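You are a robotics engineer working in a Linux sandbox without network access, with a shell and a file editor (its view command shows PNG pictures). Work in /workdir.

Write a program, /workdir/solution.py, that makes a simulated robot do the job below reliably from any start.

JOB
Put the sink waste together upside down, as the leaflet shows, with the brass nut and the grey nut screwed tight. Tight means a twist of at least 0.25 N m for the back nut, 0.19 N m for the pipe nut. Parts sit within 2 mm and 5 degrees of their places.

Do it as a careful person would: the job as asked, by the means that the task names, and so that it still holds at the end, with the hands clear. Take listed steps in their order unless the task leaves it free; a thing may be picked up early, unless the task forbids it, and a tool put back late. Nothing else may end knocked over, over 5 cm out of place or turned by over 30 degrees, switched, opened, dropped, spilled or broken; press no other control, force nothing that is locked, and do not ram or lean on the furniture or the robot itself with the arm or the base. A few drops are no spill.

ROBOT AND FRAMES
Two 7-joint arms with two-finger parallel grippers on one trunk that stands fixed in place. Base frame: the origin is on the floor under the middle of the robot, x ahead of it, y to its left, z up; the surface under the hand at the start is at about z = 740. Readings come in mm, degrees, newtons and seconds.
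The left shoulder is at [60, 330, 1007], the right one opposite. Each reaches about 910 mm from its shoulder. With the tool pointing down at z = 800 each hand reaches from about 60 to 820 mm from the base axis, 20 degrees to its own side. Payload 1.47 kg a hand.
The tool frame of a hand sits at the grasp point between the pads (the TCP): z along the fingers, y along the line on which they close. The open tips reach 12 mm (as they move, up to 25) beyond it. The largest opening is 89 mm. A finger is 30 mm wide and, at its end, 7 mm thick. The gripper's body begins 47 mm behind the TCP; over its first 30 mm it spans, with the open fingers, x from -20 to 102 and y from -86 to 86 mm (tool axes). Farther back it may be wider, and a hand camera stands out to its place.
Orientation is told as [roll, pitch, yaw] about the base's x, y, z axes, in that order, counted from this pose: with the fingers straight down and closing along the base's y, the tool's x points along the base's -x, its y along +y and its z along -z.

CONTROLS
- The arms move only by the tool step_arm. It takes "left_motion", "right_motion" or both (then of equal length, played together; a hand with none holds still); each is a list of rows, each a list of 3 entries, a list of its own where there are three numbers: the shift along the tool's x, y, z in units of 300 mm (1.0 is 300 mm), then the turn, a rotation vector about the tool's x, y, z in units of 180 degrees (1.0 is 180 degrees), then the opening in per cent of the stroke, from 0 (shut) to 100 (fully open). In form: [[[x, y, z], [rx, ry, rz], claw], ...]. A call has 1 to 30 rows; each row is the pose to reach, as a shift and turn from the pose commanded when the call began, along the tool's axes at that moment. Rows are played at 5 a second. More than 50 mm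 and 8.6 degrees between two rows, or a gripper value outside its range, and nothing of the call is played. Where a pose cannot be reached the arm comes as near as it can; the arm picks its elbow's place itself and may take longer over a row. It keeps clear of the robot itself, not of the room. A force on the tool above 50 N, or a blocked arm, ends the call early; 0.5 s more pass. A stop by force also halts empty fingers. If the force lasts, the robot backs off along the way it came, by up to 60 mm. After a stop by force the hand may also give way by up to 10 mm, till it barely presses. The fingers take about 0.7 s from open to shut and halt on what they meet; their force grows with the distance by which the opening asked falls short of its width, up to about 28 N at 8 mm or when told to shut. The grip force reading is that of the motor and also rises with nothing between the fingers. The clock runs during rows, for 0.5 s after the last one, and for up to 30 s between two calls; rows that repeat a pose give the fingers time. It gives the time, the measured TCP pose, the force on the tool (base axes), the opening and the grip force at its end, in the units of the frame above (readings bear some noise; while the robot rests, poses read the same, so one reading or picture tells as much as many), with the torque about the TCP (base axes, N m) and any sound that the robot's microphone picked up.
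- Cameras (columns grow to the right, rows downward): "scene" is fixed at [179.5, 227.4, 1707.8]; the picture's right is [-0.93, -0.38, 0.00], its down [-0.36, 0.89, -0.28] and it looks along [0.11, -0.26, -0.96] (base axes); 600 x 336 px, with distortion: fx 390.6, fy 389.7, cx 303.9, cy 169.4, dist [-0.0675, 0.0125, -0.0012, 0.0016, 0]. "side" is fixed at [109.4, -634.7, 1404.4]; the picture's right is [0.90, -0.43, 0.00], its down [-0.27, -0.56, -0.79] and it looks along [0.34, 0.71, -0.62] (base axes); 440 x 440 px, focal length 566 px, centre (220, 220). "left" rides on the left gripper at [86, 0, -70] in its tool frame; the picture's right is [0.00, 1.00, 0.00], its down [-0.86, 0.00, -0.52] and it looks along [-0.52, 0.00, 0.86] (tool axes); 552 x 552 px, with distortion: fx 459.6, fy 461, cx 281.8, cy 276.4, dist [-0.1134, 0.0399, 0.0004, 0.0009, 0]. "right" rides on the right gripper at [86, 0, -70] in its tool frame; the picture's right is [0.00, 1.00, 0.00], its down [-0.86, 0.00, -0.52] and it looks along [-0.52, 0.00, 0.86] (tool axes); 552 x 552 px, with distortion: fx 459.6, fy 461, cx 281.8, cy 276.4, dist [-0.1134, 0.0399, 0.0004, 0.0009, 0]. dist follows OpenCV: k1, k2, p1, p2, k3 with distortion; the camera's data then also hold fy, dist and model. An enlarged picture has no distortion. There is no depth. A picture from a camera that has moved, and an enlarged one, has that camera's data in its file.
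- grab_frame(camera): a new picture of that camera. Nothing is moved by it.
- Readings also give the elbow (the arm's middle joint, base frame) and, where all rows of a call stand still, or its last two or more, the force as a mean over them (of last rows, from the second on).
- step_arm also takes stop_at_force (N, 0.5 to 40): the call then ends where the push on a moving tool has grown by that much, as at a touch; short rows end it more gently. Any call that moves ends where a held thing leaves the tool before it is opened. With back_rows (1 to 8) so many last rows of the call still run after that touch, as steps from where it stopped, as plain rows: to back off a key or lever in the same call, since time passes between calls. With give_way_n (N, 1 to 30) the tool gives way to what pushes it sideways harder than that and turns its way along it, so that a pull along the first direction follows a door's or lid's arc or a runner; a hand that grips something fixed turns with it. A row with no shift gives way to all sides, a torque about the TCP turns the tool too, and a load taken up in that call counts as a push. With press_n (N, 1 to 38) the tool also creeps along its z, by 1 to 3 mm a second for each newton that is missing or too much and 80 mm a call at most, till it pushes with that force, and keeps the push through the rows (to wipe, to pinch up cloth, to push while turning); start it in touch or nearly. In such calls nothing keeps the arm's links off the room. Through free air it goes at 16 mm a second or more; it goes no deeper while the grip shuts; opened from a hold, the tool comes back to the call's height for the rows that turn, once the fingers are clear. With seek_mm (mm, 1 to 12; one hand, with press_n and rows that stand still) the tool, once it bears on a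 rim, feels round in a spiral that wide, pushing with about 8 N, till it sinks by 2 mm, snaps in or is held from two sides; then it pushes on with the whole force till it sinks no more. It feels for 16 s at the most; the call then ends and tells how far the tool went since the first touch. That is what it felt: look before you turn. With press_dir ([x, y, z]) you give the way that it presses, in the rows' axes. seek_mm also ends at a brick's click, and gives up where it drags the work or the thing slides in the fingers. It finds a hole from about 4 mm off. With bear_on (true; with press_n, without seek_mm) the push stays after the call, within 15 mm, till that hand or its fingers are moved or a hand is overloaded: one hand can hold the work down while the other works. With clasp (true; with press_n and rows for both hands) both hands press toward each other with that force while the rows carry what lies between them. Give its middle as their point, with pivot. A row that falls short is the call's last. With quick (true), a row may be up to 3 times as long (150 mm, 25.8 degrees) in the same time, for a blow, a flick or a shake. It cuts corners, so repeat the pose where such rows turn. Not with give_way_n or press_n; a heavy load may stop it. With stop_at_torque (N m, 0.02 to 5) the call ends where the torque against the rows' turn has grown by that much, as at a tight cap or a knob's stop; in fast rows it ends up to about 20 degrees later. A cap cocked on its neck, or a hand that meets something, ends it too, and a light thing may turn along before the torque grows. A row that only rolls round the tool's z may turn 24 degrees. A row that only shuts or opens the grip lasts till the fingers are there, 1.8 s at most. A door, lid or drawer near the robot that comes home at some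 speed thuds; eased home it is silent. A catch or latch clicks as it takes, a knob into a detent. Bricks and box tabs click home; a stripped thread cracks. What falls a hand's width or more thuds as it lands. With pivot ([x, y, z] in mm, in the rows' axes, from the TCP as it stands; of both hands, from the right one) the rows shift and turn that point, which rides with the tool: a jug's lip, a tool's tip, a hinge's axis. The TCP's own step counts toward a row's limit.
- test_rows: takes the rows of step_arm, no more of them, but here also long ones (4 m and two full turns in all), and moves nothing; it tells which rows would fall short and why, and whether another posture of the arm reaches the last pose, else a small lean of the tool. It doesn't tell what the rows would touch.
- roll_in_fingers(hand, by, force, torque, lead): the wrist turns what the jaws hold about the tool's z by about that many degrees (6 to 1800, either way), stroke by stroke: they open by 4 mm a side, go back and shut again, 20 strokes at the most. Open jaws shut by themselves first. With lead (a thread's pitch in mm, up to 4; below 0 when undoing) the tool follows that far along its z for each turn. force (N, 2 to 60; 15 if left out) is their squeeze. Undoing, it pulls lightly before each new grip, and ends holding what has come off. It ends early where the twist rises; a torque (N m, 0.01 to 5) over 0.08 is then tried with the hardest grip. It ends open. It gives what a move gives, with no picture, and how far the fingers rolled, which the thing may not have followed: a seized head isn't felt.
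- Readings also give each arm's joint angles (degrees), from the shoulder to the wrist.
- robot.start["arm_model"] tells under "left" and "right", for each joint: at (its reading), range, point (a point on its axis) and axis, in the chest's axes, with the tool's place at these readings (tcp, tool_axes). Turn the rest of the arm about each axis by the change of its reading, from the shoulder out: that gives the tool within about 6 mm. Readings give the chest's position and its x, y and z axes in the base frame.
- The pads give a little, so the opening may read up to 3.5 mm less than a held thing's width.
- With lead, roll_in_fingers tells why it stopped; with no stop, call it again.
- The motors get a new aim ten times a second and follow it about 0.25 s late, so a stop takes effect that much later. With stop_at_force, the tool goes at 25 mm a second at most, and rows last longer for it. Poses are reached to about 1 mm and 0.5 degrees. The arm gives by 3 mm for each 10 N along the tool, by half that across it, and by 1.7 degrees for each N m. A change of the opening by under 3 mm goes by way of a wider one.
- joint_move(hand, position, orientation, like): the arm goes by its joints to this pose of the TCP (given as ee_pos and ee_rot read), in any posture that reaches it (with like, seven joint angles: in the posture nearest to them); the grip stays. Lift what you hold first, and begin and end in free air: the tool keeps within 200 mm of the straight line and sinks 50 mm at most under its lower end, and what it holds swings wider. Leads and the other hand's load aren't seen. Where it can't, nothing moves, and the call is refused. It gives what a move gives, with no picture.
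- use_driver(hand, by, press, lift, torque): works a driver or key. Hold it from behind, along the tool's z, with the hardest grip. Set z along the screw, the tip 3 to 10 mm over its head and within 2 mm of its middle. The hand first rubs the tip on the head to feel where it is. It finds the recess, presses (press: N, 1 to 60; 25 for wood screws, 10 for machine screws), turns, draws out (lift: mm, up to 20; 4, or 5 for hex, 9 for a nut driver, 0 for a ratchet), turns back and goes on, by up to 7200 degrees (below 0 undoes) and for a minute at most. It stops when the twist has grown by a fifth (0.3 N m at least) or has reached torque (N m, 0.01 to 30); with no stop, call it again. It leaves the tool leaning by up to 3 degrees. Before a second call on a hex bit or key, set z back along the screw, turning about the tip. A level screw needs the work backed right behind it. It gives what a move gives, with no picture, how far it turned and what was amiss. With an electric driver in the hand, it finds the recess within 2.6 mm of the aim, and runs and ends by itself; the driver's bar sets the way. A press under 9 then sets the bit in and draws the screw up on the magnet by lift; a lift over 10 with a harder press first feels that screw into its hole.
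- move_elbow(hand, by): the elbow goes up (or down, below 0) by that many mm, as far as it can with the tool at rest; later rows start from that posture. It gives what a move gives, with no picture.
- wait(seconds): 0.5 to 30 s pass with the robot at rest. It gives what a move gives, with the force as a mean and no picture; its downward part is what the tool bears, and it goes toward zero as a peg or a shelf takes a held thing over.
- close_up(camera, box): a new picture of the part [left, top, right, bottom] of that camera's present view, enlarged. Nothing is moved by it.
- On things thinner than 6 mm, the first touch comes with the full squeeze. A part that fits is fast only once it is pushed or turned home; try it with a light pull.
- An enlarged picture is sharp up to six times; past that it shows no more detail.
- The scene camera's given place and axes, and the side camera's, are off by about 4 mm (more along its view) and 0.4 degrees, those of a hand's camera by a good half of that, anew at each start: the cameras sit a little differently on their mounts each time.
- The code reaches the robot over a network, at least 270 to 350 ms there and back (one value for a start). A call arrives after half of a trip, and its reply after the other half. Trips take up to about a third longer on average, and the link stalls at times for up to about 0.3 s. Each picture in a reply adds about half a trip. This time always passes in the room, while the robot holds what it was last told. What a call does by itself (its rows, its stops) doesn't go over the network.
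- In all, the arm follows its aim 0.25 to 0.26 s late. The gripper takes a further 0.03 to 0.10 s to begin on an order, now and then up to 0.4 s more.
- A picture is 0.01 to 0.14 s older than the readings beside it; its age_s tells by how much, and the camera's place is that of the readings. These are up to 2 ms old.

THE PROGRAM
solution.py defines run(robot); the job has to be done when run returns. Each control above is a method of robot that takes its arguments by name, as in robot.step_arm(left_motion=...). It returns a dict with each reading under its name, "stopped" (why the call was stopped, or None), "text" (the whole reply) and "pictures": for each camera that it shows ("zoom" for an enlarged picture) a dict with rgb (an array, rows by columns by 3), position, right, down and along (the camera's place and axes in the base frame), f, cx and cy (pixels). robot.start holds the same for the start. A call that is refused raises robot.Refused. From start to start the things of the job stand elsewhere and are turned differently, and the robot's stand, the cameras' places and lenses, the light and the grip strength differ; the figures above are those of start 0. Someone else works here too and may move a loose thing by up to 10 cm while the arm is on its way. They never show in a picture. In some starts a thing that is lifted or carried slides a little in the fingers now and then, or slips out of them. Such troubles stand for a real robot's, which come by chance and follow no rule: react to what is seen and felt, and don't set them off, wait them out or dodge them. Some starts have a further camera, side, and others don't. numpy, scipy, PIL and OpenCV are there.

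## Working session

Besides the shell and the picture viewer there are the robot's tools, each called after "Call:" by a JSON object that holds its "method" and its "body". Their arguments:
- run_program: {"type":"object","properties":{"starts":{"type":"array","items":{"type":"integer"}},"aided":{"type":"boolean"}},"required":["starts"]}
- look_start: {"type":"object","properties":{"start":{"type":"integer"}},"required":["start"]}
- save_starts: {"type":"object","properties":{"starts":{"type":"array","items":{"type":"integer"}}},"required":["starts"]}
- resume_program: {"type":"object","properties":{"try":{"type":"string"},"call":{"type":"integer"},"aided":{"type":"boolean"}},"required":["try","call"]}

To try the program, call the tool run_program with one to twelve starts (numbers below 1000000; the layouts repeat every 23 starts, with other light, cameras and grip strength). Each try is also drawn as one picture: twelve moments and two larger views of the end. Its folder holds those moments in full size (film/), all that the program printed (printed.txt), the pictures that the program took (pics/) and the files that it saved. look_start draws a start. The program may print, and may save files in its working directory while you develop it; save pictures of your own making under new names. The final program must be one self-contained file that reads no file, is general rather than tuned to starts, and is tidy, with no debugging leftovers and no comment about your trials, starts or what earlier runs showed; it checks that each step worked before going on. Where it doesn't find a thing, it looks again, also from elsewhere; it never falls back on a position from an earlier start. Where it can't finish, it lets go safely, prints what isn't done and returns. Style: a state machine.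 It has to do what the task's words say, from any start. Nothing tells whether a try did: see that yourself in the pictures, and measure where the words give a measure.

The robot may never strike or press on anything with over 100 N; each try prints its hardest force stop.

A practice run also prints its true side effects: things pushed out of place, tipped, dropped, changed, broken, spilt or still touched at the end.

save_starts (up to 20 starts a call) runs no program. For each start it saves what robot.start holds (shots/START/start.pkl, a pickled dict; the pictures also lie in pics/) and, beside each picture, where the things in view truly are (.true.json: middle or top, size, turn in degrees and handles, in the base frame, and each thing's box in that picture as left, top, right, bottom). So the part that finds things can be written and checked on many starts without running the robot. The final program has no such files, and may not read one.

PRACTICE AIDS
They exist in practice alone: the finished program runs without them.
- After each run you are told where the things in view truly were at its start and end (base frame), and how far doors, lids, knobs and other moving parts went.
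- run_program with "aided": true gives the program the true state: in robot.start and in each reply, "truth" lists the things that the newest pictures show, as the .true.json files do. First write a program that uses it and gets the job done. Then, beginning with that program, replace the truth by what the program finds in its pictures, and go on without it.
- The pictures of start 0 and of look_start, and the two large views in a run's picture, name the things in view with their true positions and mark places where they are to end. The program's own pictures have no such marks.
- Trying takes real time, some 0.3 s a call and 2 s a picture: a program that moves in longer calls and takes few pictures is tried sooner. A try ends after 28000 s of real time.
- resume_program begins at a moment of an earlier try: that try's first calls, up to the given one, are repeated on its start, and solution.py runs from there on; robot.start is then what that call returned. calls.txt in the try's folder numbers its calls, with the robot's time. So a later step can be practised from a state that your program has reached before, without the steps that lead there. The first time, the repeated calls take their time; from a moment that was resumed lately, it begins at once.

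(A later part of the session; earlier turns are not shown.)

```bash
cd /workdir; wc -l src/*.py dev/*.py; cat dev/exp.py; cat dev/mock0.log | tail -40; cat dev/short.sh
```

```text
   113 src/a_geom.py
   205 src/b_model.py
   315 src/c_vision.py
   187 src/d_arm.py
   285 src/e_room.py
   513 src/f_job.py
    54 dev/arm0.py
    21 dev/col.py
    38 dev/collect.py
    66 dev/dbg.py
     6 dev/dump.py
    25 dev/e1.py
    42 dev/e2.py
    37 dev/e3.py
     9 dev/e4.py
    26 dev/e5.py
    21 dev/e6.py
    20 dev/e7.py
    43 dev/e8.py
    14 dev/exp.py
    66 dev/explib.py
    13 dev/grid.py
    20 dev/lay.py
    19 dev/lint.py
    10 dev/list.py
   176 dev/mock.py
     1 dev/model0.py
    15 dev/mont.py
    12 dev/mont2.py
    12 dev/ov.py
    41 dev/p1.py
    20 dev/p2.py
    28 dev/p3.py
    10 dev/p4.py
    40 dev/p5.py
    17 dev/prof.py
    13 dev/q1.py
    19 dev/rect.py
    13 dev/show.py
    16 dev/slide.py
   190 dev/solution_collect.py
    17 dev/t0.py
    14 dev/t1.py
    31 dev/t2.py
    23 dev/t3.py
    17 dev/t3r.py
    25 dev/t4.py
    25 dev/t5.py
    14 dev/t6.py
    33 dev/t7.py
     7 dev/t8.py
   152 dev/vis0.py
    16 dev/vl.py
    24 dev/vlib.py
  3189 total
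def _rel(job,tag):
    job.link.robot.grab_frame(camera=job.arm.side); T=_D['truth']; n=T.get(job.part.name); w=T.get('sink waste')
    print('    REL',tag,job.part.name,n and (n['yaw'],n['centre']),w and w['yaw'],'rel',n and w and wrap(w['yaw']-n['yaw']),flush=True)
_twist=Job.twist
def _tw(self,angle,factor):
    if factor<1.4: _rel(self,'start')
    r=_twist(self,angle,factor); _rel(self,f'factor {factor} reached {r}'); return r
Job.twist=_tw
_finish=Job.finish
def _fin(self):
    if not _D.get('shaken'):
        _D['shaken']=1; self.room.stack.remove(CONE); return self.shake_down
    return _finish(self)
Job.finish=_fin
== 0 L0 ok t601 cpu90 approaches 8 setdowns 0  
== 1 L1 ok t630 cpu76 approaches 9 setdowns 0  
     Setback: the right arm does not reach its place
     Setback: the right arm does not reach its place
     Setback: the right arm does not reach its place
multiprocessing.pool.RemoteTraceback: 
"""
Traceback (most recent call last):
  File "/workdir/dev/mock.py", line 165, in one
    seed,trouble=a; W=World(seed,trouble); LOG.clear(); out=io.StringIO(); t0=time.time()
                      ~~~~~^^^^^^^^^^^^^^
  File "/workdir/dev/mock.py", line 21, in __init__
    if all(np.linalg.norm(flat(part.points(self.P[part])-T[o.name]['centre']).reshape(-1,3)[:1])>=0 and np.linalg.norm((part.points(self.P[part])-T[o.name]['centre'])[:,:2],axis=1).min()>o.radius+2 for o in PARTS if o is not part): break
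       ~~~^^^^^^^^^^^^^^^^^^^^^^^^^^^^^^^^^^^^^^^^^^^^^^^^^^^^^^^^^^^^^^^^^^^^^^^^^^^^^^^^^^^^^^^^^^^^^^^^^^^^^^^^^^^^^^^^^^^^^^^^^^^^^^^^^^^^^^^^^^^^^^^^^^^^^^^^^^^^^^^^^^^^^^^^^^^^^^^^^^^^^^^^^^^^^^^^^^^^^^^^^^^^^^^^^^^^^^^^^^^^
  File "/workdir/dev/mock.py", line 21, in <genexpr>
    if all(np.linalg.norm(flat(part.points(self.P[part])-T[o.name]['centre']).reshape(-1,3)[:1])>=0 and np.linalg.norm((part.points(self.P[part])-T[o.name]['centre'])[:,:2],axis=1).min()>o.radius+2 for o in PARTS if o is not part): break
                          ~~~~^^^^^^^^^^^^^^^^^^^^^^^^^^^^^^^^^^^^^^^^^^^^^^^
  File "<string>", line 61, in flat
ValueError: setting an array element with a sequence. The requested array has an inhomogeneous shape after 1 dimensions. The detected shape was (3,) + inhomogeneous part.
"""

The above exception was the direct cause of the following exception:

Traceback (most recent call last):
  File "/workdir/dev/mock.py", line 176, in <module>
    for o in Pool(2).imap(one,[(s,trouble) for s in seeds]): print(o,end='',flush=True)
             ~~~~~~~~~~~~^^^^^^^^^^^^^^^^^^^^^^^^^^^^^^^^^^
ValueError: setting an array element with a sequence. The requested array has an inhomogeneous shape after 1 dimensions. The detected shape was (3,) + inhomogeneous part.
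#!/bin/sh
sed -E "s/\[\"(left|right) joints allow[^\"]*\",? ?//; s/'stops so far[^']*'//; s/stopped in row ([0-9]+) \((left|right) hand\): /STOP\1 /; s/; the commanded pose is now the measured one//; s/; the commanded pose now lies on the rows.*z of: \[[^]]*\]\",?//; s/the torque grew by the amount asked/TORQUE/; s/the force on the tool changed by as much as was asked/TOUCH/" | cut -c1-${1:-260}
```

```bash
cd /workdir; cat src/f_job.py
```

```text
# ---------------------------------------------------------------- the job

CAMERA_DOWN = 31
MOST_SETBACKS = 10
SEARCH_ORDER = (FIBRE, BACK_NUT, SEAL, CONE, RUBBER, TRAP_NUT, PIPE_NUT, PIPE)
CALIBRATION_VIEWS = ((20, 0, 225, 50), (65, 0, 300, -90), (110, 31, 240, 0), (155, -14, 270, 0), (200, 0, 225, -50),
                     (245, 0, 300, 90))
LIGHT_PUSH = -7.5 * UP


class Job:
    """The state machine. A state does its step, checks it and returns the next state, or raises Trouble."""

    def __init__(self, robot):
        self.link = Link(robot)
        self.arms = [Arm(self.link, side) for side in ('left', 'right')]
        self.room = Room()
        self.plan = Planner(self.room)
        self.arm = None             # the arm at work; the other one is at home
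        self.part = None            # the part being worked on
        self.grip = None            # the tool's pose in that part's frame, while it is held
        self.tool = None            # where the hand is to go next
        self.sweep = 0              # how far it can turn a nut from there
        self.last_seen = {}
        self.calibrated, self.tight = [], []
        self.setbacks = self.repeats = 0

    def run(self):
        state = self.clear_view
        while state:
            try:
                state = state()
            except Trouble as trouble:
                print('Setback:', trouble)
                self.setbacks += 1
                self.repeats, self.plan.doubt = 0, min(self.setbacks - 0.5, 4)
                state = self.recover if self.setbacks <= MOST_SETBACKS else self.give_up

    def advance(self):
        self.setbacks = self.repeats = self.plan.doubt = 0
        return self.choose

    def again(self, state):
        """Goes back to a state, but not for ever."""
        self.repeats += 1
        if self.repeats > 5:
            raise Trouble(f'the work on the {self.part.name} does not get on')
        return state

    # ---- shared moves

    def travel(self, arm, target, opening=None):
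        """Brings the hand, with what it holds, over everything to the target."""
        room, joints = self.room, arm.chain.posture(target)
        if joints is None:
            raise Trouble(f'the {arm.side} arm does not reach its place')
        if self.arm not in (None, arm):
            self.travel(self.arm, self.arm.home)
        self.arm, skin = arm, hand_skin(round(arm.gap), opening or round(arm.gap))
        if self.grip:
            skin = np.vstack([skin, self.part.points(self.grip.inverse())])
        far = (np.abs(joints - arm.joints) / ([1] * 6 + [2])).max() > (75 if self.grip else 42)
        near = self.grip or np.linalg.norm(flat(target.p - arm.aim.p)) < 30
        start, end = self.plan.route(arm, target, skin, room.ceiling + 55 if far else
                                     room.table + 50 if near else room.ceiling + 15, far)
        way = [start, start] if start.p[2] > arm.aim.p[2] + 1 else []
        if far:
            self.pass_through(way)
            arm.jump(end)
        way = [] if far else way + [end]
        low = np.clip(room.ceiling + 5 - target.to_world(skin)[:, 2].min(), 0, end.p[2] - target.p[2])
        if end.p[2] > target.p[2] + low + 1 or opening not in (None, arm.opening):
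            way += [end, target.shifted(UP * low)]
        self.pass_through(way, opening=opening)
        self.pass_through([target] * int(low > 1), stop_at_force=10)
        arm.settle(2.5)

    def pass_through(self, way, step=30, **options):
        if way and self.arm.move(*way, step=step, **options):
            raise Trouble(f'the {self.arm.side} hand was stopped on its way')

    def stand_over(self, point, pitch, distance):
        choice = self.plan.vantage([self.arm] if self.grip else self.arms, point, pitch, distance)
        self.travel(choice.arm, choice.tool, None if self.grip else FULL_GAP)

    def lower(self, target, last, force, step):
        """Goes over the target and down to it, feeling its way for the last so many mm.

        Gives how far short of the target a touch has ended that.
        """
        arm = self.arm

        def way(goal):
            aim = goal @ arm.lag
            return [Pose(np.r_[aim.p[:2], arm.aim.p[2]], aim.R), aim]

        self.pass_through(way(target.shifted(UP * last)), step=12)
        return arm.pose.p[2] - target.p[2] if arm.move(*way(target), step=step, stop_at_force=force) else 0

    def surround(self, part, choice):
        """Brings the open hand round a part of the stack, after a last look at where the stack is."""
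        room, anchor, planned = self.room, self.room.anchor, self.room.foot
        self.travel(choice.arm, choice.tool.shifted(UP * 50 - 65 * flat(choice.tool.z)), part.opening)
        sighting = self.see_stacked(anchor)
        if sighting.score < SEEN or np.linalg.norm(anchor.top(sighting.pose) - room.mouth) > 12:
            raise Trouble('the stack is not where it was')
        room.move_stack(sighting.pose.p)
        self.tool = choice.tool.shifted(room.foot - planned)
        if self.lower(self.tool, 35, force=6, step=5) > 2.5:
            raise Trouble(f'the hand met something over the {part.name}')

    def holds(self, part):
        return -4.5 < self.arm.gap - part.width < 3

    def let_go(self):
        self.note(self.part, self.arm.pose @ self.grip.inverse())
        self.grip = None
        self.arm.open(self.part.opening)

    # ---- shared looks

    def stations(self, middle, first=()):
        """Goes from one place to the next round a point, and gives a picture from above at each."""
        offsets = np.array([(-70, 170, 0), (70, 170, 0), (70, 0, 0), (-70, 0, 0), (-70, -170, 0), (70, -170, 0)])
        for point in [*first, *(middle + offsets)]:
            self.stand_over(point + self.plan.doubt * flat(self.plan.dice.uniform(-15, 15, 3)), CAMERA_DOWN, 330)
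            yield self.arm.look()

    def spot(self, view, part, axes):
        """The best sighting of a loose part in a whole picture, confirmed in an enlarged one."""
        room, others, found = self.room, self.room.others(part), best([])
        possible = partial(room.possible, part)
        for pose in search(view, part, axes, room.table + BOARD_HEIGHT, 3, room.before_leaflet, possible):
            rough = refine(view, part, pose, others, rounds=1)
            if found.score < CLEAR and rough.score > LIKELY and possible(rough.pose):
                sighting = refine(self.arm.look(part.points(rough.pose)), part, rough.pose, others)
                if sighting.score > SEEN and possible(sighting.pose):
                    found = best([found, sighting])
        return found

    def spot_anyhow(self, view, part):
        return best(self.spot(view, part, axes) for axes in ([PROPPED, LYING] if part is PIPE else [PROPPED]))

    def see_stacked(self, part, shift=0):
        """An enlarged look at a part of the stack, with the stack shifted from where it was."""
        pose = self.room.poses[part].shifted(shift)
        heights = np.linspace(part.seat, THREADS[part].start, 4) if part in THREADS and part not in self.tight else []
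        poses = [pose] + [Pose.along(self.room.foot + shift + UP * height) for height in heights]
        view = self.arm.look(part.points(pose), margin=20)
        found = best([])
        for aside in [0] + [heading(angle) * 7 for angle in range(0, 360, 60)]:
            if found.score < CLEAR:
                others = self.room.stacked(part, shift=shift + aside)
                found = best([found, best_of(view, part, [pose.shifted(aside) for pose in poses], others, True)])
        return found

    def see_landed(self, part):
        """An enlarged look for a part that has been let go over the stack."""
        room, landing = self.room, self.room.landing(part)
        rises = np.arange(0, min(room.mouth[2] - landing.p[2] + 5, 40), 5)
        return best_of(self.arm.look(part.points(landing), margin=25), part,
                       [landing.shifted(UP * rise) for rise in rises], room.stacked())

    def face_stack(self, part):
        tall = PIPE in self.room.stack + [part]
        self.stand_over(part.middle(self.room.landing(part)), 0, 230 if tall else 190)

    def note(self, part, pose):
        upright = angle_between(pose.z, UP) < 4
        self.room.poses[part] = self.last_seen[part] = part.centred(part.middle(pose), UP) if upright else pose

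    # ---- getting to know the table

    def clear_view(self):
        self.travel(self.arms[0], self.arms[0].home)
        self.arm = self.arms[1]
        return self.choose

    def choose(self):
        room = self.room
        loose = [part for part in room.stack if part in THREADS and part not in self.tight]
        lost = [part for part in room.missing if part not in room.poses]
        if WASTE not in room.poses:
            return self.find_waste
        if len(self.calibrated) < len(self.arms):
            return self.calibrate
        if not room.leaflet:
            return self.find_leaflet
        if not room.board:
            return self.survey
        if not loose + room.missing:
            return self.finish
        self.part = (lost + loose + room.missing)[0]
        return self.find_part if lost else self.reach_nut if loose else self.approach

    def find_waste(self):
        middle = np.array([470, 0, TABLE])
        for view in self.stations(middle, [middle]):
            sighting = self.spot(view, WASTE, STANDING)
            if sighting.score > (CLEAR if self.setbacks < 2 else SEEN):
                self.note(WASTE, sighting.pose)
                return self.choose
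        raise Trouble('the sink waste is not to be seen')

    def calibrate(self):
        """Finds how a hand's camera sits on its mount, from views of the waste from all round."""
        arm = next(arm for arm in self.arms[::-1] if arm not in self.calibrated)
        pose, sightings = self.room.poses[WASTE], []
        for yaw, pitch, distance, aside in CALIBRATION_VIEWS:
            for yaw, pitch in ((yaw, pitch), (yaw + 15, pitch), (yaw - 15, pitch), (yaw, pitch - 15), (yaw, pitch + 15)):
                axes = tool_axes(yaw * arm.sign + 8 * self.plan.chance(), pitch)
                tool = arm.facing(WASTE.middle(pose), axes, distance, aside)
                if arm.chain.strain(arm.chain.posture(tool)) < 5:
                    self.travel(arm, tool)
                    view = arm.look(WASTE.points(pose))
                    sighting = best_of(view, WASTE, [pose] + search(view, WASTE, STANDING, pose.p[2], 2))
                    if sighting.score > SEEN:
                        sightings.append((view.hand, WASTE.middle(sighting.pose)))
                    break
        mount, middle, miss = solve_mount(sightings) if len(sightings) > 2 else (None, None, np.inf)
        if miss > 0.8:
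            del self.room.poses[WASTE]
            raise Trouble(f'the views of the waste from the {arm.side} camera do not agree')
        arm.mount = mount
        self.calibrated.append(arm)
        self.note(WASTE, WASTE.centred(middle, UP))
        return self.choose

    def find_leaflet(self):
        """Measures the plane of the leaflet, which stands close behind the parts."""
        foot = self.room.foot
        tools = [Pose(foot + [-10, 0, 212], tool_axes(yaw, -22)) for yaw in (-15, 0, 15)]
        choices = (self.plan.choice(arm, tool, 0) for arm in self.arms for tool in tools)
        choice, views = feasible(self.plan.nearest(choices), 'look at the leaflet'), []
        for aside in (-55, 55):
            self.travel(choice.arm, choice.tool.shifted([0, aside, 0]))
            views.append(self.arm.look())
        points = triangulate(*views)
        points = points[(points[:, 2] > foot[2] + 22) & (np.linalg.norm(points - foot, axis=1) > 120)]
        plane = plane_through(points, views[0].eye)
        if not plane or plane.z[2] > 0.85:
            raise Trouble('the leaflet is not to be seen')
        self.room.leaflet = plane
        return self.choose

    def survey(self):
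        """Finds the board and the parts; those that look less like any other come first."""
        room, views = self.room, []
        for view in self.stations(room.foot):
            views.append(view)
            for part, axes in [(part, PROPPED) for part in SEARCH_ORDER] + [(PIPE, LYING)]:
                sighting = best([]) if part in room.poses else self.spot(view, part, axes)
                if sighting.score > CLEAR:
                    self.note(part, sighting.pose)
        room.board = board_round(room.foot, views)
        if not room.board:
            raise Trouble('the board is not to be seen')
        room.bars = [Block(Pose(pose.p, room.board.top.R), BAR_HALF) for part, pose in room.others()
                     if part in (RUBBER, FIBRE) and pose.p[2] > room.foot[2] + 4]
        return self.advance()

    def find_part(self):
        """Looks for a part that is not where it was: first near there, then all over the table."""
        part, room = self.part, self.room
        first = [np.r_[self.last_seen[part].p[:2], room.table]] if part in self.last_seen else []
        for view in self.stations(room.foot, first):
            sighting = self.spot_anyhow(view, part)
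            if sighting.score > (CLEAR if self.setbacks < 3 else SEEN):
                self.note(part, sighting.pose)
                return self.choose
        raise Trouble(f'the {part.name} is not to be seen')

    def find_stack(self):
        """Looks where the stack stands now, and whether a part that was lost has fallen into its place."""
        room, marker = self.room, self.room.marker
        known = room.poses[marker]
        for view in self.stations(room.foot, [room.foot]):
            for pose in [known] + search(view, marker, STANDING, known.p[2], 3, room.before_leaflet):
                sighting = self.see_stacked(marker, flat(pose.p - known.p))
                if sighting.score > SEEN and abs(sighting.pose.p[2] - known.p[2]) < 12:
                    room.move_stack(sighting.pose.p)
                    if self.grip:
                        return self.align
                    return self.check if self.part in room.stack + room.missing[:1] else self.choose
        raise Trouble('the stack is not to be seen')

    # ---- putting a part on

    def approach(self):
        """Brings the open hand over the part and looks whether it still lies as planned."""
        part, room = self.part, self.room
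        planned = room.poses[part]
        choice = self.plan.pick(self.arms, part)
        rise = part.highest(planned) + 22 - choice.tool.to_world(hand_skin(part.opening))[:, 2].min()
        self.travel(choice.arm, choice.tool.shifted(UP * rise), part.opening)
        sighting = refine(self.arm.look(part.points(planned)), part, planned, room.others(part))
        if sighting.score < CLEAR:
            sighting = best([sighting, self.spot_anyhow(self.arm.look(), part)])
        if sighting.score < SEEN:
            del room.poses[part]
            return self.again(self.find_part)
        self.note(part, sighting.pose)
        pose = room.poses[part]
        self.tool = Pose(pose.p, swing(planned.z, pose.z) @ planned.R) @ planned.inverse() @ choice.tool
        changed = np.linalg.norm(part.middle(pose) - part.middle(planned)) > 5 or angle_between(pose.z, planned.z) > 6
        if changed or room.crowding(self.tool, part.gaps, [part]) > choice.cost + 3:
            return self.again(self.approach)
        return self.grasp

    def grasp(self):
        arm, part = self.arm, self.part
        short = self.lower(self.tool, arm.pose.p[2] - self.tool.p[2] - 14, force=6, step=5)
        if short > 2.5:
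            raise Trouble(f'the hand met something over the {part.name}')
        arm.follow([arm.aim.shifted(UP * 0.8 * bool(short)), 0])
        if not self.holds(part):
            raise Trouble(f'the fingers did not close on the {part.name}')
        self.grip = self.room.poses.pop(part).inverse() @ arm.pose
        return self.align

    def align(self):
        """Holds the part over the stack and measures the two against each other in one picture."""
        arm, part, room, anchor = self.arm, self.part, self.room, self.room.anchor
        fittings = self.plan.fittings(arm, part, self.grip)
        if not fittings:
            return self.set_down
        self.travel(arm, self.plan.hover(self.plan.nearest(fittings), part, self.grip))
        expected = arm.pose @ self.grip.inverse()
        view = arm.look(np.vstack([part.points(expected), anchor.points(room.poses[anchor])]), margin=8)
        held = self.see_held(view, expected)
        self.grip = held.inverse() @ view.hand
        sighting = best_of(view, anchor, [room.poses[anchor]], room.stacked(anchor) + [(part, held)], anchor is SEAL)
        if sighting.score < SEEN:
            raise Trouble('the stack is not where it was')
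        shift = anchor.top(sighting.pose) - room.mouth
        room.move_stack(room.mouth + shift)
        if max(np.linalg.norm(shift), np.linalg.norm(held.p - expected.p), angle_between(held.z, UP)) > 5:
            return self.again(self.align)
        self.tool = Pose(room.mouth + UP * shift[2], swing(held.z, UP) @ held.R) @ self.grip
        return self.insert

    def see_held(self, view, expected):
        """The pose of the part in the fingers, where it may have slid or swung."""
        part = self.part
        sighting = refine(view, part, expected)
        if sighting.score < CLEAR:
            touch = view.hand.to_world(UP * (tip_reach(part.width) - 5))
            poses = [expected.turned(view.hand.R[:, 1] * angle, touch).shifted(view.hand.R @ [x, 0, z])
                     for angle in (0, -14, 14, -28, 28) for x in (-7, 0, 7) for z in (-6, 0, 6, 12)]
            sighting = best([sighting, best_of(view, part, poses)])
        if sighting.score < SEEN:
            raise Trouble(f'the {part.name} is not to be seen in the fingers')
        return Pose(sighting.pose.p, swing(expected.z, sighting.pose.z) @ expected.R)

    def insert(self):
        """Lowers the part to where it is let go; if it meets a rim, feels round for the way in."""
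        arm, part, room = self.arm, self.part, self.room
        least, most = part.drop
        depth = room.mouth[2] - room.landing(part).p[2]
        lift = min(self.plan.lift(part, self.grip), most) if least else -2
        target, allowed = self.tool.shifted(UP * (lift - depth)), 8 if least else most + 0.5 - lift
        if self.lower(target, depth - lift + 4, force=7 if least else 12, step=2.5) > allowed and self.holds(part):
            arm.press([arm.aim], 10, seek_mm=3)
        if not self.holds(part):
            raise Trouble(f'the {part.name} has left the fingers')
        if arm.pose.p[2] - target.p[2] > allowed:
            raise Trouble(f'the {part.name} sticks on its way down')
        self.let_go()
        return self.check

    def check(self):
        """Looks whether the part has come down to its place."""
        part, room = self.part, self.room
        self.face_stack(part)
        if part in room.stack:
            return self.check_nut
        sighting, landing = self.see_landed(part), room.landing(part)
        if sighting.score < SEEN:
            if part in room.poses and np.linalg.norm(flat(room.poses[part].p - room.foot)) < 30:
                del room.poses[part]
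                raise Trouble(f'the {part.name} is not on the stack')
            return self.choose
        off = part.middle(sighting.pose) - part.middle(landing)
        askew = angle_between(sighting.pose.z, UP) > (2.5 if part is CONE else 6)
        if askew or np.linalg.norm(flat(off)) > 5 or abs(off[2]) > 3:
            self.note(part, sighting.pose)
            return self.again(self.shake_down if part is CONE and np.linalg.norm(off) < 14 else self.approach)
        room.poses[part] = landing
        room.stack.append(part)
        room.move_stack(part.middle(sighting.pose))
        return self.advance()

    def shake_down(self):
        """Lifts the trap nut a little and lowers it again, which rights a cone seal that is wedged inside."""
        self.surround(TRAP_NUT, self.plan.pick(self.arms, TRAP_NUT))
        low = self.arm.aim
        self.arm.follow([0, *(low.shifted(UP * rise) for rise in (2, 4, 6, 6, 4, 2, 0, -1, -1)), TRAP_NUT.opening])
        return self.check

    def set_down(self):
        """Stands the held part on the board, to take it anew."""
        choice = self.plan.free_spot(self.arms, self.arm, self.part, self.grip)
        self.travel(choice.arm, choice.tool.shifted(UP * HOVER))
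        self.lower(choice.tool.shifted(-UP * 4), 12, force=5, step=3)
        self.let_go()
        return self.again(self.choose)

    # ---- screwing a nut on

    def reach_nut(self):
        """Closes the hand on the nut, at the start of a stroke."""
        choice, self.sweep = self.plan.stroke(self.arms, self.part)
        self.surround(self.part, choice)
        self.take_nut([])
        return self.screw

    def arc(self, pose, first, last, step):
        """The hand's poses on its way clockwise round the stack, from one angle to another."""
        angles = np.linspace(first, last, int(abs(last - first) / step) + 2)[1:]
        return [pose.turned(-UP * angle, self.room.foot) for angle in angles]

    def take_nut(self, way):
        """At the end of the way, grips the nut with a light push that keeps the waste from turning along."""
        pushed = self.tool.shifted(LIGHT_PUSH)
        if self.arm.follow([*way, 0, pushed], quick=True) or not self.holds(self.part):
            raise Trouble(f'the fingers did not close on the {self.part.name}')

    def swing_back(self):
        """Lets go of the nut, notes how far it has gone down, and takes it anew at the start of the stroke."""
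        arm, nut, room = self.arm, self.part, self.room
        turned = (azimuth(self.tool.R[:, 1]) - azimuth(arm.pose.R[:, 1]) + 30) % 360 - 30
        sunk = UP * min(THREADS[nut].lead * turned / 360, room.poses[nut].p[2] - room.foot[2] - nut.seat)
        room.poses[nut], self.tool = room.poses[nut].shifted(-sunk), self.tool.shifted(-sunk)
        end = self.tool.turned(-UP * turned, room.foot)
        end = end.shifted(UP * (arm.pose.p[2] - end.p[2]))
        self.take_nut([end, end, nut.opening, *self.arc(self.tool, turned, 0, 16), self.tool, self.tool])

    def screw(self):
        """Runs the nut down, stroke by stroke, until the wrist feels it meet its seat."""
        nut, room = self.part, self.room
        turns = (room.poses[nut].p[2] - room.foot[2] - nut.seat) / THREADS[nut].lead + 1.2
        for _ in range(math.ceil(turns * 360 / self.sweep)):
            seated = self.arm.follow(self.arc(self.arm.aim, 0, self.sweep, 8.4), 0, stop_at_torque=0.1)
            self.swing_back()
            if seated:
                break
        return self.tighten

    def twist(self, angle, factor):
        """Presses the stack on the board and turns the nut slowly; tells whether it stood so many times its twist."""
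        arm, thread = self.arm, THREADS[self.part]
        poses = [arm.aim] * 5 + self.arc(arm.aim, 0, angle, 3)
        return 'torque' in arm.press(poses, thread.press, stop_at_torque=factor * thread.twist)

    def tighten(self):
        """Turns the nut until the wrist feels well over the twist asked for, and then a little more."""
        if self.twist(min(self.sweep - 15, 40), 1.3):
            self.twist(15, 1.6)
            self.tight.append(self.part)
        self.arm.open(self.part.opening)
        return self.check

    def check_nut(self):
        """Looks how far down its thread the nut is."""
        nut, room, tight = self.part, self.room, self.part in self.tight
        self.tight = [other for other in self.tight if other is not nut]
        sighting = self.see_stacked(nut)
        if sighting.score < SEEN:
            raise Trouble(f'the {nut.name} is not to be seen on the stack')
        room.move_stack(sighting.pose.p)
        height = np.clip(sighting.pose.p[2] - room.foot[2], nut.seat, THREADS[nut].start)
        if tight and height < nut.seat + 4:
            room.poses[nut] = Pose.along(room.foot + UP * nut.seat)
            self.tight.append(nut)
            return self.advance()
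        room.poses[nut] = Pose.along(room.foot + UP * height)
        return self.again(self.reach_nut)

    # ---- the end, and troubles

    def finish(self):
        self.travel(self.arm, self.arm.home)
        print('The sink waste is put together, and both nuts are tight.')

    def recover(self):
        """Sees what the hand still holds, and goes on from what is then the case."""
        arm = self.arm
        if self.grip and not self.holds(self.part):
            self.last_seen[self.part], self.grip = arm.pose @ self.grip.inverse(), None
        if self.grip and self.setbacks % 3 == 0:
            return self.set_down
        if arm.opening == 0 and not self.grip:
            arm.open(self.part.opening)
        return self.find_stack if self.room.board and self.room.missing else self.choose

    def give_up(self):
        """Sets down what the hand holds, takes the hand away and tells what is left to do."""
        try:
            self.repeats = 0
            if self.recover() and self.grip:
                self.set_down()
            self.travel(self.arm, self.arm.home)
        except Trouble as trouble:
            print('Setback:', trouble)
        undone = [f'the {part.name} is not on' for part in self.room.missing]
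        undone += [f'the {nut.name} is not tight' for nut in THREADS if nut not in self.tight]
        print('Not done:', '; '.join(undone or ['the hand is not parked']))


def run(robot):
    Job(robot).run()
```

```bash
cd /workdir; cat src/d_arm.py; cat dev/dbg.py
```

```text
# ---------------------------------------------------------------- the arms

MOST_ROWS = 30
GIVE = 0.47  # mm by which the hand yields to each newton


class Trouble(Exception):
    """A step did not work."""


class Chain:
    """The joints of an arm: tells which poses it reaches, and in what posture."""

    def __init__(self, model, chest):
        self.at, self.limits = np.array(model['at']), np.array(model['range'])
        self.points = chest.to_world(np.array(model['point']))
        self.axes = unit(np.array(model['axis']) @ chest.R.T)
        self.tool = chest @ Pose(np.array(model['tcp']), np.array(model['tool_axes']).T)
        self.shoulder = self.points[0]

    def forward(self, joints):
        """The tool's pose, and a point on each joint's axis and its direction."""
        moved, points, axes = IDENTITY, [], []
        for point, axis, angle in zip(self.points, self.axes, joints - self.at):
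            points.append(moved.to_world(point))
            axes.append(moved.R @ axis)
            moved = moved @ IDENTITY.turned(axis * angle, point)
        return moved @ self.tool, np.array(points), np.array(axes)

    def spare(self, joints):
        """How far each joint is from its end, or from where the elbow or the wrist is straight."""
        return np.r_[joints - self.limits[:, 0], self.limits[:, 1] - joints, joints[3] - 30, joints[5]]

    def posture(self, pose):
        """Joint angles for the pose with the elbow upright, or None if the arm would be near an end."""
        facing = azimuth(pose.p - 250 * pose.z - self.shoulder)
        joints = np.array([facing * self.axes[0][2], 0, 0, 100, 0, 95, 0])
        tool, _, axes = self.forward(joints)
        joints[6] = rotvec(swing(pose.z, tool.z) @ pose.R @ tool.R.T) @ axes[6]
        for _ in range(15):
            tool, points, axes = self.forward(joints)
            miss = np.r_[pose.p - tool.p, 200 * np.radians(rotvec(pose.R @ tool.R.T))]
            if np.abs(miss).max() < 1:
                return wrap(joints) if self.spare(wrap(joints)).min() > 15 else None
            jacobian = np.c_[np.cross(axes, tool.p - points), 200 * axes].T * [1, 1, 0, 1, 1, 1, 1]
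            step = np.degrees(jacobian.T @ np.linalg.solve(jacobian @ jacobian.T + 50 * np.eye(6), miss))
            joints = joints + step * min(1, 30 / np.abs(step).max())
        return None

    def strain(self, joints):
        """A cost for a posture: it grows near the ends of the arm's reach."""
        return np.inf if joints is None else (np.maximum(40 - self.spare(joints), 0) ** 2).sum() / 200


def effort(joints, other):
    """A cost for going from one posture to another."""
    return np.abs(joints - other).max() / 150


class Link:
    """The robot and the newest readings that it gave."""

    def __init__(self, robot):
        self.robot, self.readings = robot, robot.start

    def call(self, control, **arguments):
        """Runs a control and tells why it was stopped, if it was."""
        try:
            self.readings = getattr(self.robot, control)(**arguments)
        except self.robot.Refused as refusal:
            raise Trouble(f'{control} was refused: {refusal}') from None
        return self.readings['stopped'] or ''


class Arm:
    """One arm with its hand and its camera."""

    def __init__(self, link, side):
        start = link.robot.start
        self.link, self.side, self.sign = link, side, 1 if side == 'left' else -1
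        chest = Pose(np.array(start['chest position']), np.array(start['chest axes']).T)
        self.chain = Chain(start['arm_model'][side], chest)
        self.aim, self.opening, self.mount = self.pose, FULL_GAP, IDENTITY
        self.home = Pose(np.array([300, 520 * self.sign, 1080.0]), tool_axes(180))
        self.lens = View(start['pictures'][side], self.pose, self.gap, IDENTITY)

    def read(self, name):
        return np.array(self.link.readings[f'{self.side}_{name}'], float)

    @property
    def pose(self):
        axes = Rotation.from_euler('xyz', self.read('ee_rot'), degrees=True).as_matrix() @ FINGERS_DOWN
        return Pose(self.read('ee_pos'), axes)

    @property
    def gap(self):
        return float(self.read('finger_gap'))

    @property
    def joints(self):
        return self.read('joint angles')

    @property
    def lag(self):
        """In free air: what to add to a pose, in its own frame, so that the hand really takes it."""
        return self.pose.inverse() @ self.aim

    def effort(self, joints):
        """A cost for taking that posture; it is higher if the other arm has to make room first."""
        return effort(joints, self.joints) + 2 * (np.linalg.norm(self.aim.p - self.home.p) < 10)

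    def follow(self, steps, rest=1, **limits):
        """Plays a row for each step: a pose for the hand or an opening for the fingers. Tells why it was stopped."""
        rows = [(self.aim, self.opening)]
        for step in steps + steps[-1:] * rest:
            rows.append((step, rows[-1][1]) if isinstance(step, Pose) else (rows[-1][0], step))
        for first in range(1, len(rows), MOST_ROWS):
            batch = rows[first:first + MOST_ROWS]
            moves = [(self.aim.inverse() @ pose, min(opening / FULL_GAP, 1)) for pose, opening in batch]
            motion = [[list(move.p / 300), list(rotvec(move.R) / 180), 100 * share] for move, share in moves]
            stopped = self.link.call('step_arm', **{self.side + '_motion': motion}, **limits)
            self.aim, self.opening = batch[-1]
            if stopped:
                self.aim = self.pose
                return stopped
        return ''

    def move(self, *targets, step=40, opening=None, **options):
        """Goes through the targets on straight lines; a new opening is taken at the first of them."""
        legs = [start.towards(end, step, 8) for start, end in zip((self.aim, *targets), targets)]
        legs[0] += [opening] * (opening not in (None, self.opening))
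        return self.follow(sum(legs, []), **options)

    def press(self, poses, newtons, **limits):
        """Plays the poses while it pushes straight down, and then takes the push off. Tells why it was stopped."""
        stopped = self.follow(poses, 0, press_n=float(newtons), press_dir=list(-self.aim.R[2]), **limits)
        push = self.read('contact_force')[2]
        if push > 3:
            self.move(self.aim.shifted(UP * GIVE * push), step=8)
        self.aim = self.pose
        return stopped

    def settle(self, within=0.5):
        """In free air, takes out what is left between the pose that was asked for and the measured one."""
        target = self.aim
        for _ in range(3):
            miss, askew = self.pose.p - target.p, np.linalg.norm(rotvec(self.pose.R @ target.R.T)) > 0.6
            if np.linalg.norm(miss) < within and not askew:
                return
            self.aim = Pose(self.pose.p - 0.4 * np.clip(miss, -1, 1), self.pose.R if askew else target.R)
            self.move(target, step=20, rest=2)
        if np.linalg.norm(self.pose.p - target.p) > 4:
            self.aim = self.pose
            raise Trouble(f'the {self.side} arm does not get to its place')

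    def jump(self, target):
        """Goes by the joints, which also sets the elbow upright again."""
        joints = self.chain.posture(target)
        if joints is None:
            raise Trouble(f'the {self.side} arm does not reach its place')
        angles = Rotation.from_matrix(target.R @ FINGERS_DOWN).as_euler('xyz', degrees=True)
        if self.link.call('joint_move', hand=self.side, position=list(target.p), orientation=list(angles),
                          like=list(joints)):
            self.aim = self.pose
            raise Trouble(f'the {self.side} arm was stopped on its way')
        self.aim = target

    def open(self, opening):
        self.follow([opening], 2)

    def facing(self, point, axes, distance, aside=0):
        """The tool's pose, with these axes, from which the camera looks at a point."""
        return Pose(point - axes @ CAMERA.to_world(np.array([aside, 0, distance])), axes)

    def look(self, points=None, margin=12):
        """A picture: of the whole view, or enlarged round the points."""
        if points is None:
            picture = self.link.robot.grab_frame(camera=self.side)['pictures'][self.side]
        else:
            lens = self.lens.moved(self.pose, self.gap)
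            size, pixels = np.array(lens.rgb.shape[1::-1]) - 1, lens.project(points)
            half = min(np.ptp(pixels, axis=0).max() / 2 + margin * lens.scale(points[0]), size.min() / 2)
            middle = np.clip((pixels.min(0) + pixels.max(0)) / 2, half, size - half)
            box = [int(edge) for edge in np.r_[middle - half, middle + half]]
            picture = self.link.robot.close_up(camera=self.side, box=box)['pictures']['zoom']
        return View(picture, self.pose, self.gap, self.mount)

# ---- debug layer
import time as _time, pickle as _pickle
np.set_printoptions(precision=1,suppress=True,linewidth=220)
_call=Link.call
_D={'n':0,'truth':{},'views':0,'depth':0}
CAP=1000
class _Cap(BaseException): pass
def _brief(s):
    import re
    s=re.sub(r'stopped in row (\d+) \(\w+ hand\): ',r'STOP\1 ',s); s=re.sub('; the commanded pose.*','',s)
    return s.replace('the torque grew by the amount asked','TORQUE').replace('the force on the tool changed by as much as was asked','TOUCH')
def call(self,control,**kw):
    if self.readings['t']>CAP: raise _Cap()
    st=_call(self,control,**kw); r=self.readings
    h=kw.get('hand') or ('left' if 'left_motion' in kw else 'right' if 'right_motion' in kw else None)
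    if h is None: return st
    n=len(kw.get(h+'_motion',[]))
    print(f"      {h[0]} {control[:5]}{n} t{r['t']}",r[h+'_ee_pos'],r[h+'_ee_rot'],'F',r.get(h+'_mean force',r[h+'_contact_force']),'T',r[h+'_wrist_torque'],'g',r[h+'_finger_gap'],r[h+'_grasp_force'],'q',[int(q) for q in r[h+'_joint angles']],_brief(r['stopped'] or ''),[l for l in r['text'].split('\n') if not l.startswith(('left_','right_','chest','t:','stopped')) and 'joints allow' not in l and 'stops so far' not in l] or '',' '.join(f'{k[-6:]}={v:.2f}' for k,v in kw.items() if k in ('press_n','seek_mm','stop_at_torque','stop_at_force')),flush=True)
    return st
Link.call=call
_look=Arm.look
def look(self,*a,**k):
    v=_look(self,*a,**k); _D['views']+=1; v.number=_D['views']
    try: _pickle.dump(dict(rgb=cv2.imencode('.png',v.rgb)[1],camera=tuple(v.camera),hand=tuple(v.hand),fingers=v.fingers,focal=v.focal,centre=v.centre,distortion=v.distortion,truth=dict(_D['truth'])),open(f'v{v.number:03d}.pkl','wb'))
    except Exception as e: print('no save',e)
    return v
Arm.look=look
def _wrapfit(name):
    f=globals()[name]
    def g(view,part,*a,**k):
        _D['depth']+=1; s=f(view,part,*a,**k); _D['depth']-=1
        if _D['depth']==0 and k.get('rounds')!=1:
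            t=_D['truth'].get(part.name); m=part.middle(s.pose) if s.pose else None
            print(f"    SEE v{getattr(view,'number',0)} {part.name} {s.score:.2f}",m,s.pose and 'tilt %.1f'%angle_between(s.pose.z,UP),('err %s tilt %s'%(m-t['centre'],t.get('tilt'))) if t and s.pose else '',flush=True)
            try: _pickle.dump((part.name,s.pose and tuple(s.pose),[(p.name,tuple(q)) for p,q in (a[1] if len(a)>1 else [])],[tuple(q) for q in (a[0] if isinstance(a[0],list) else [a[0]])]),open(f"v{view.number:03d}.fit",'ab'))
            except Exception as e: pass
        return s
    globals()[name]=g
_wrapfit('refine'); _wrapfit('best_of')
def _wrapstate(name):
    f=getattr(Job,name)
    def g(self,*a,**k):
        print(f"STATE {name} {self.part and self.part.name} t{self.link.readings['t']} cpu{_time.process_time():.0f}",flush=True); return f(self,*a,**k)
    setattr(Job,name,g)
for _n in 'clear_view find_waste calibrate find_leaflet survey find_part approach grasp align insert check set_down find_stack reach_nut screw tighten check_nut shake_down inspect finish recover give_up turn_over'.split():
    if hasattr(Job,_n): _wrapstate(_n)
_sm=solve_mount
def solve_mount(s):
    r=_sm(s); print('    MOUNT',len(s),r[0].p,rotvec(r[0].R)*10,r[1],'miss %.2f'%r[2]); return r
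class _Spy:
    def __init__(self,robot): self.r=robot
    def __getattr__(self,n):
        f=getattr(self.r,n)
        if n not in ('grab_frame','close_up'): return f
        def g(**k):
            r=f(**k); _D['truth']={t['name']:t for t in r.get('truth',[])}; return r
        return g
def _setup(job): pass
#EXP
def run(robot):
    job=Job(_Spy(robot)); _setup(job)
    try: job.run()
    except _Cap: print('TIME CAP')
    print('\n'*40); print('END t',job.link.readings['t'],'stack',len(job.room.stack),'tight',len(job.tight))
```

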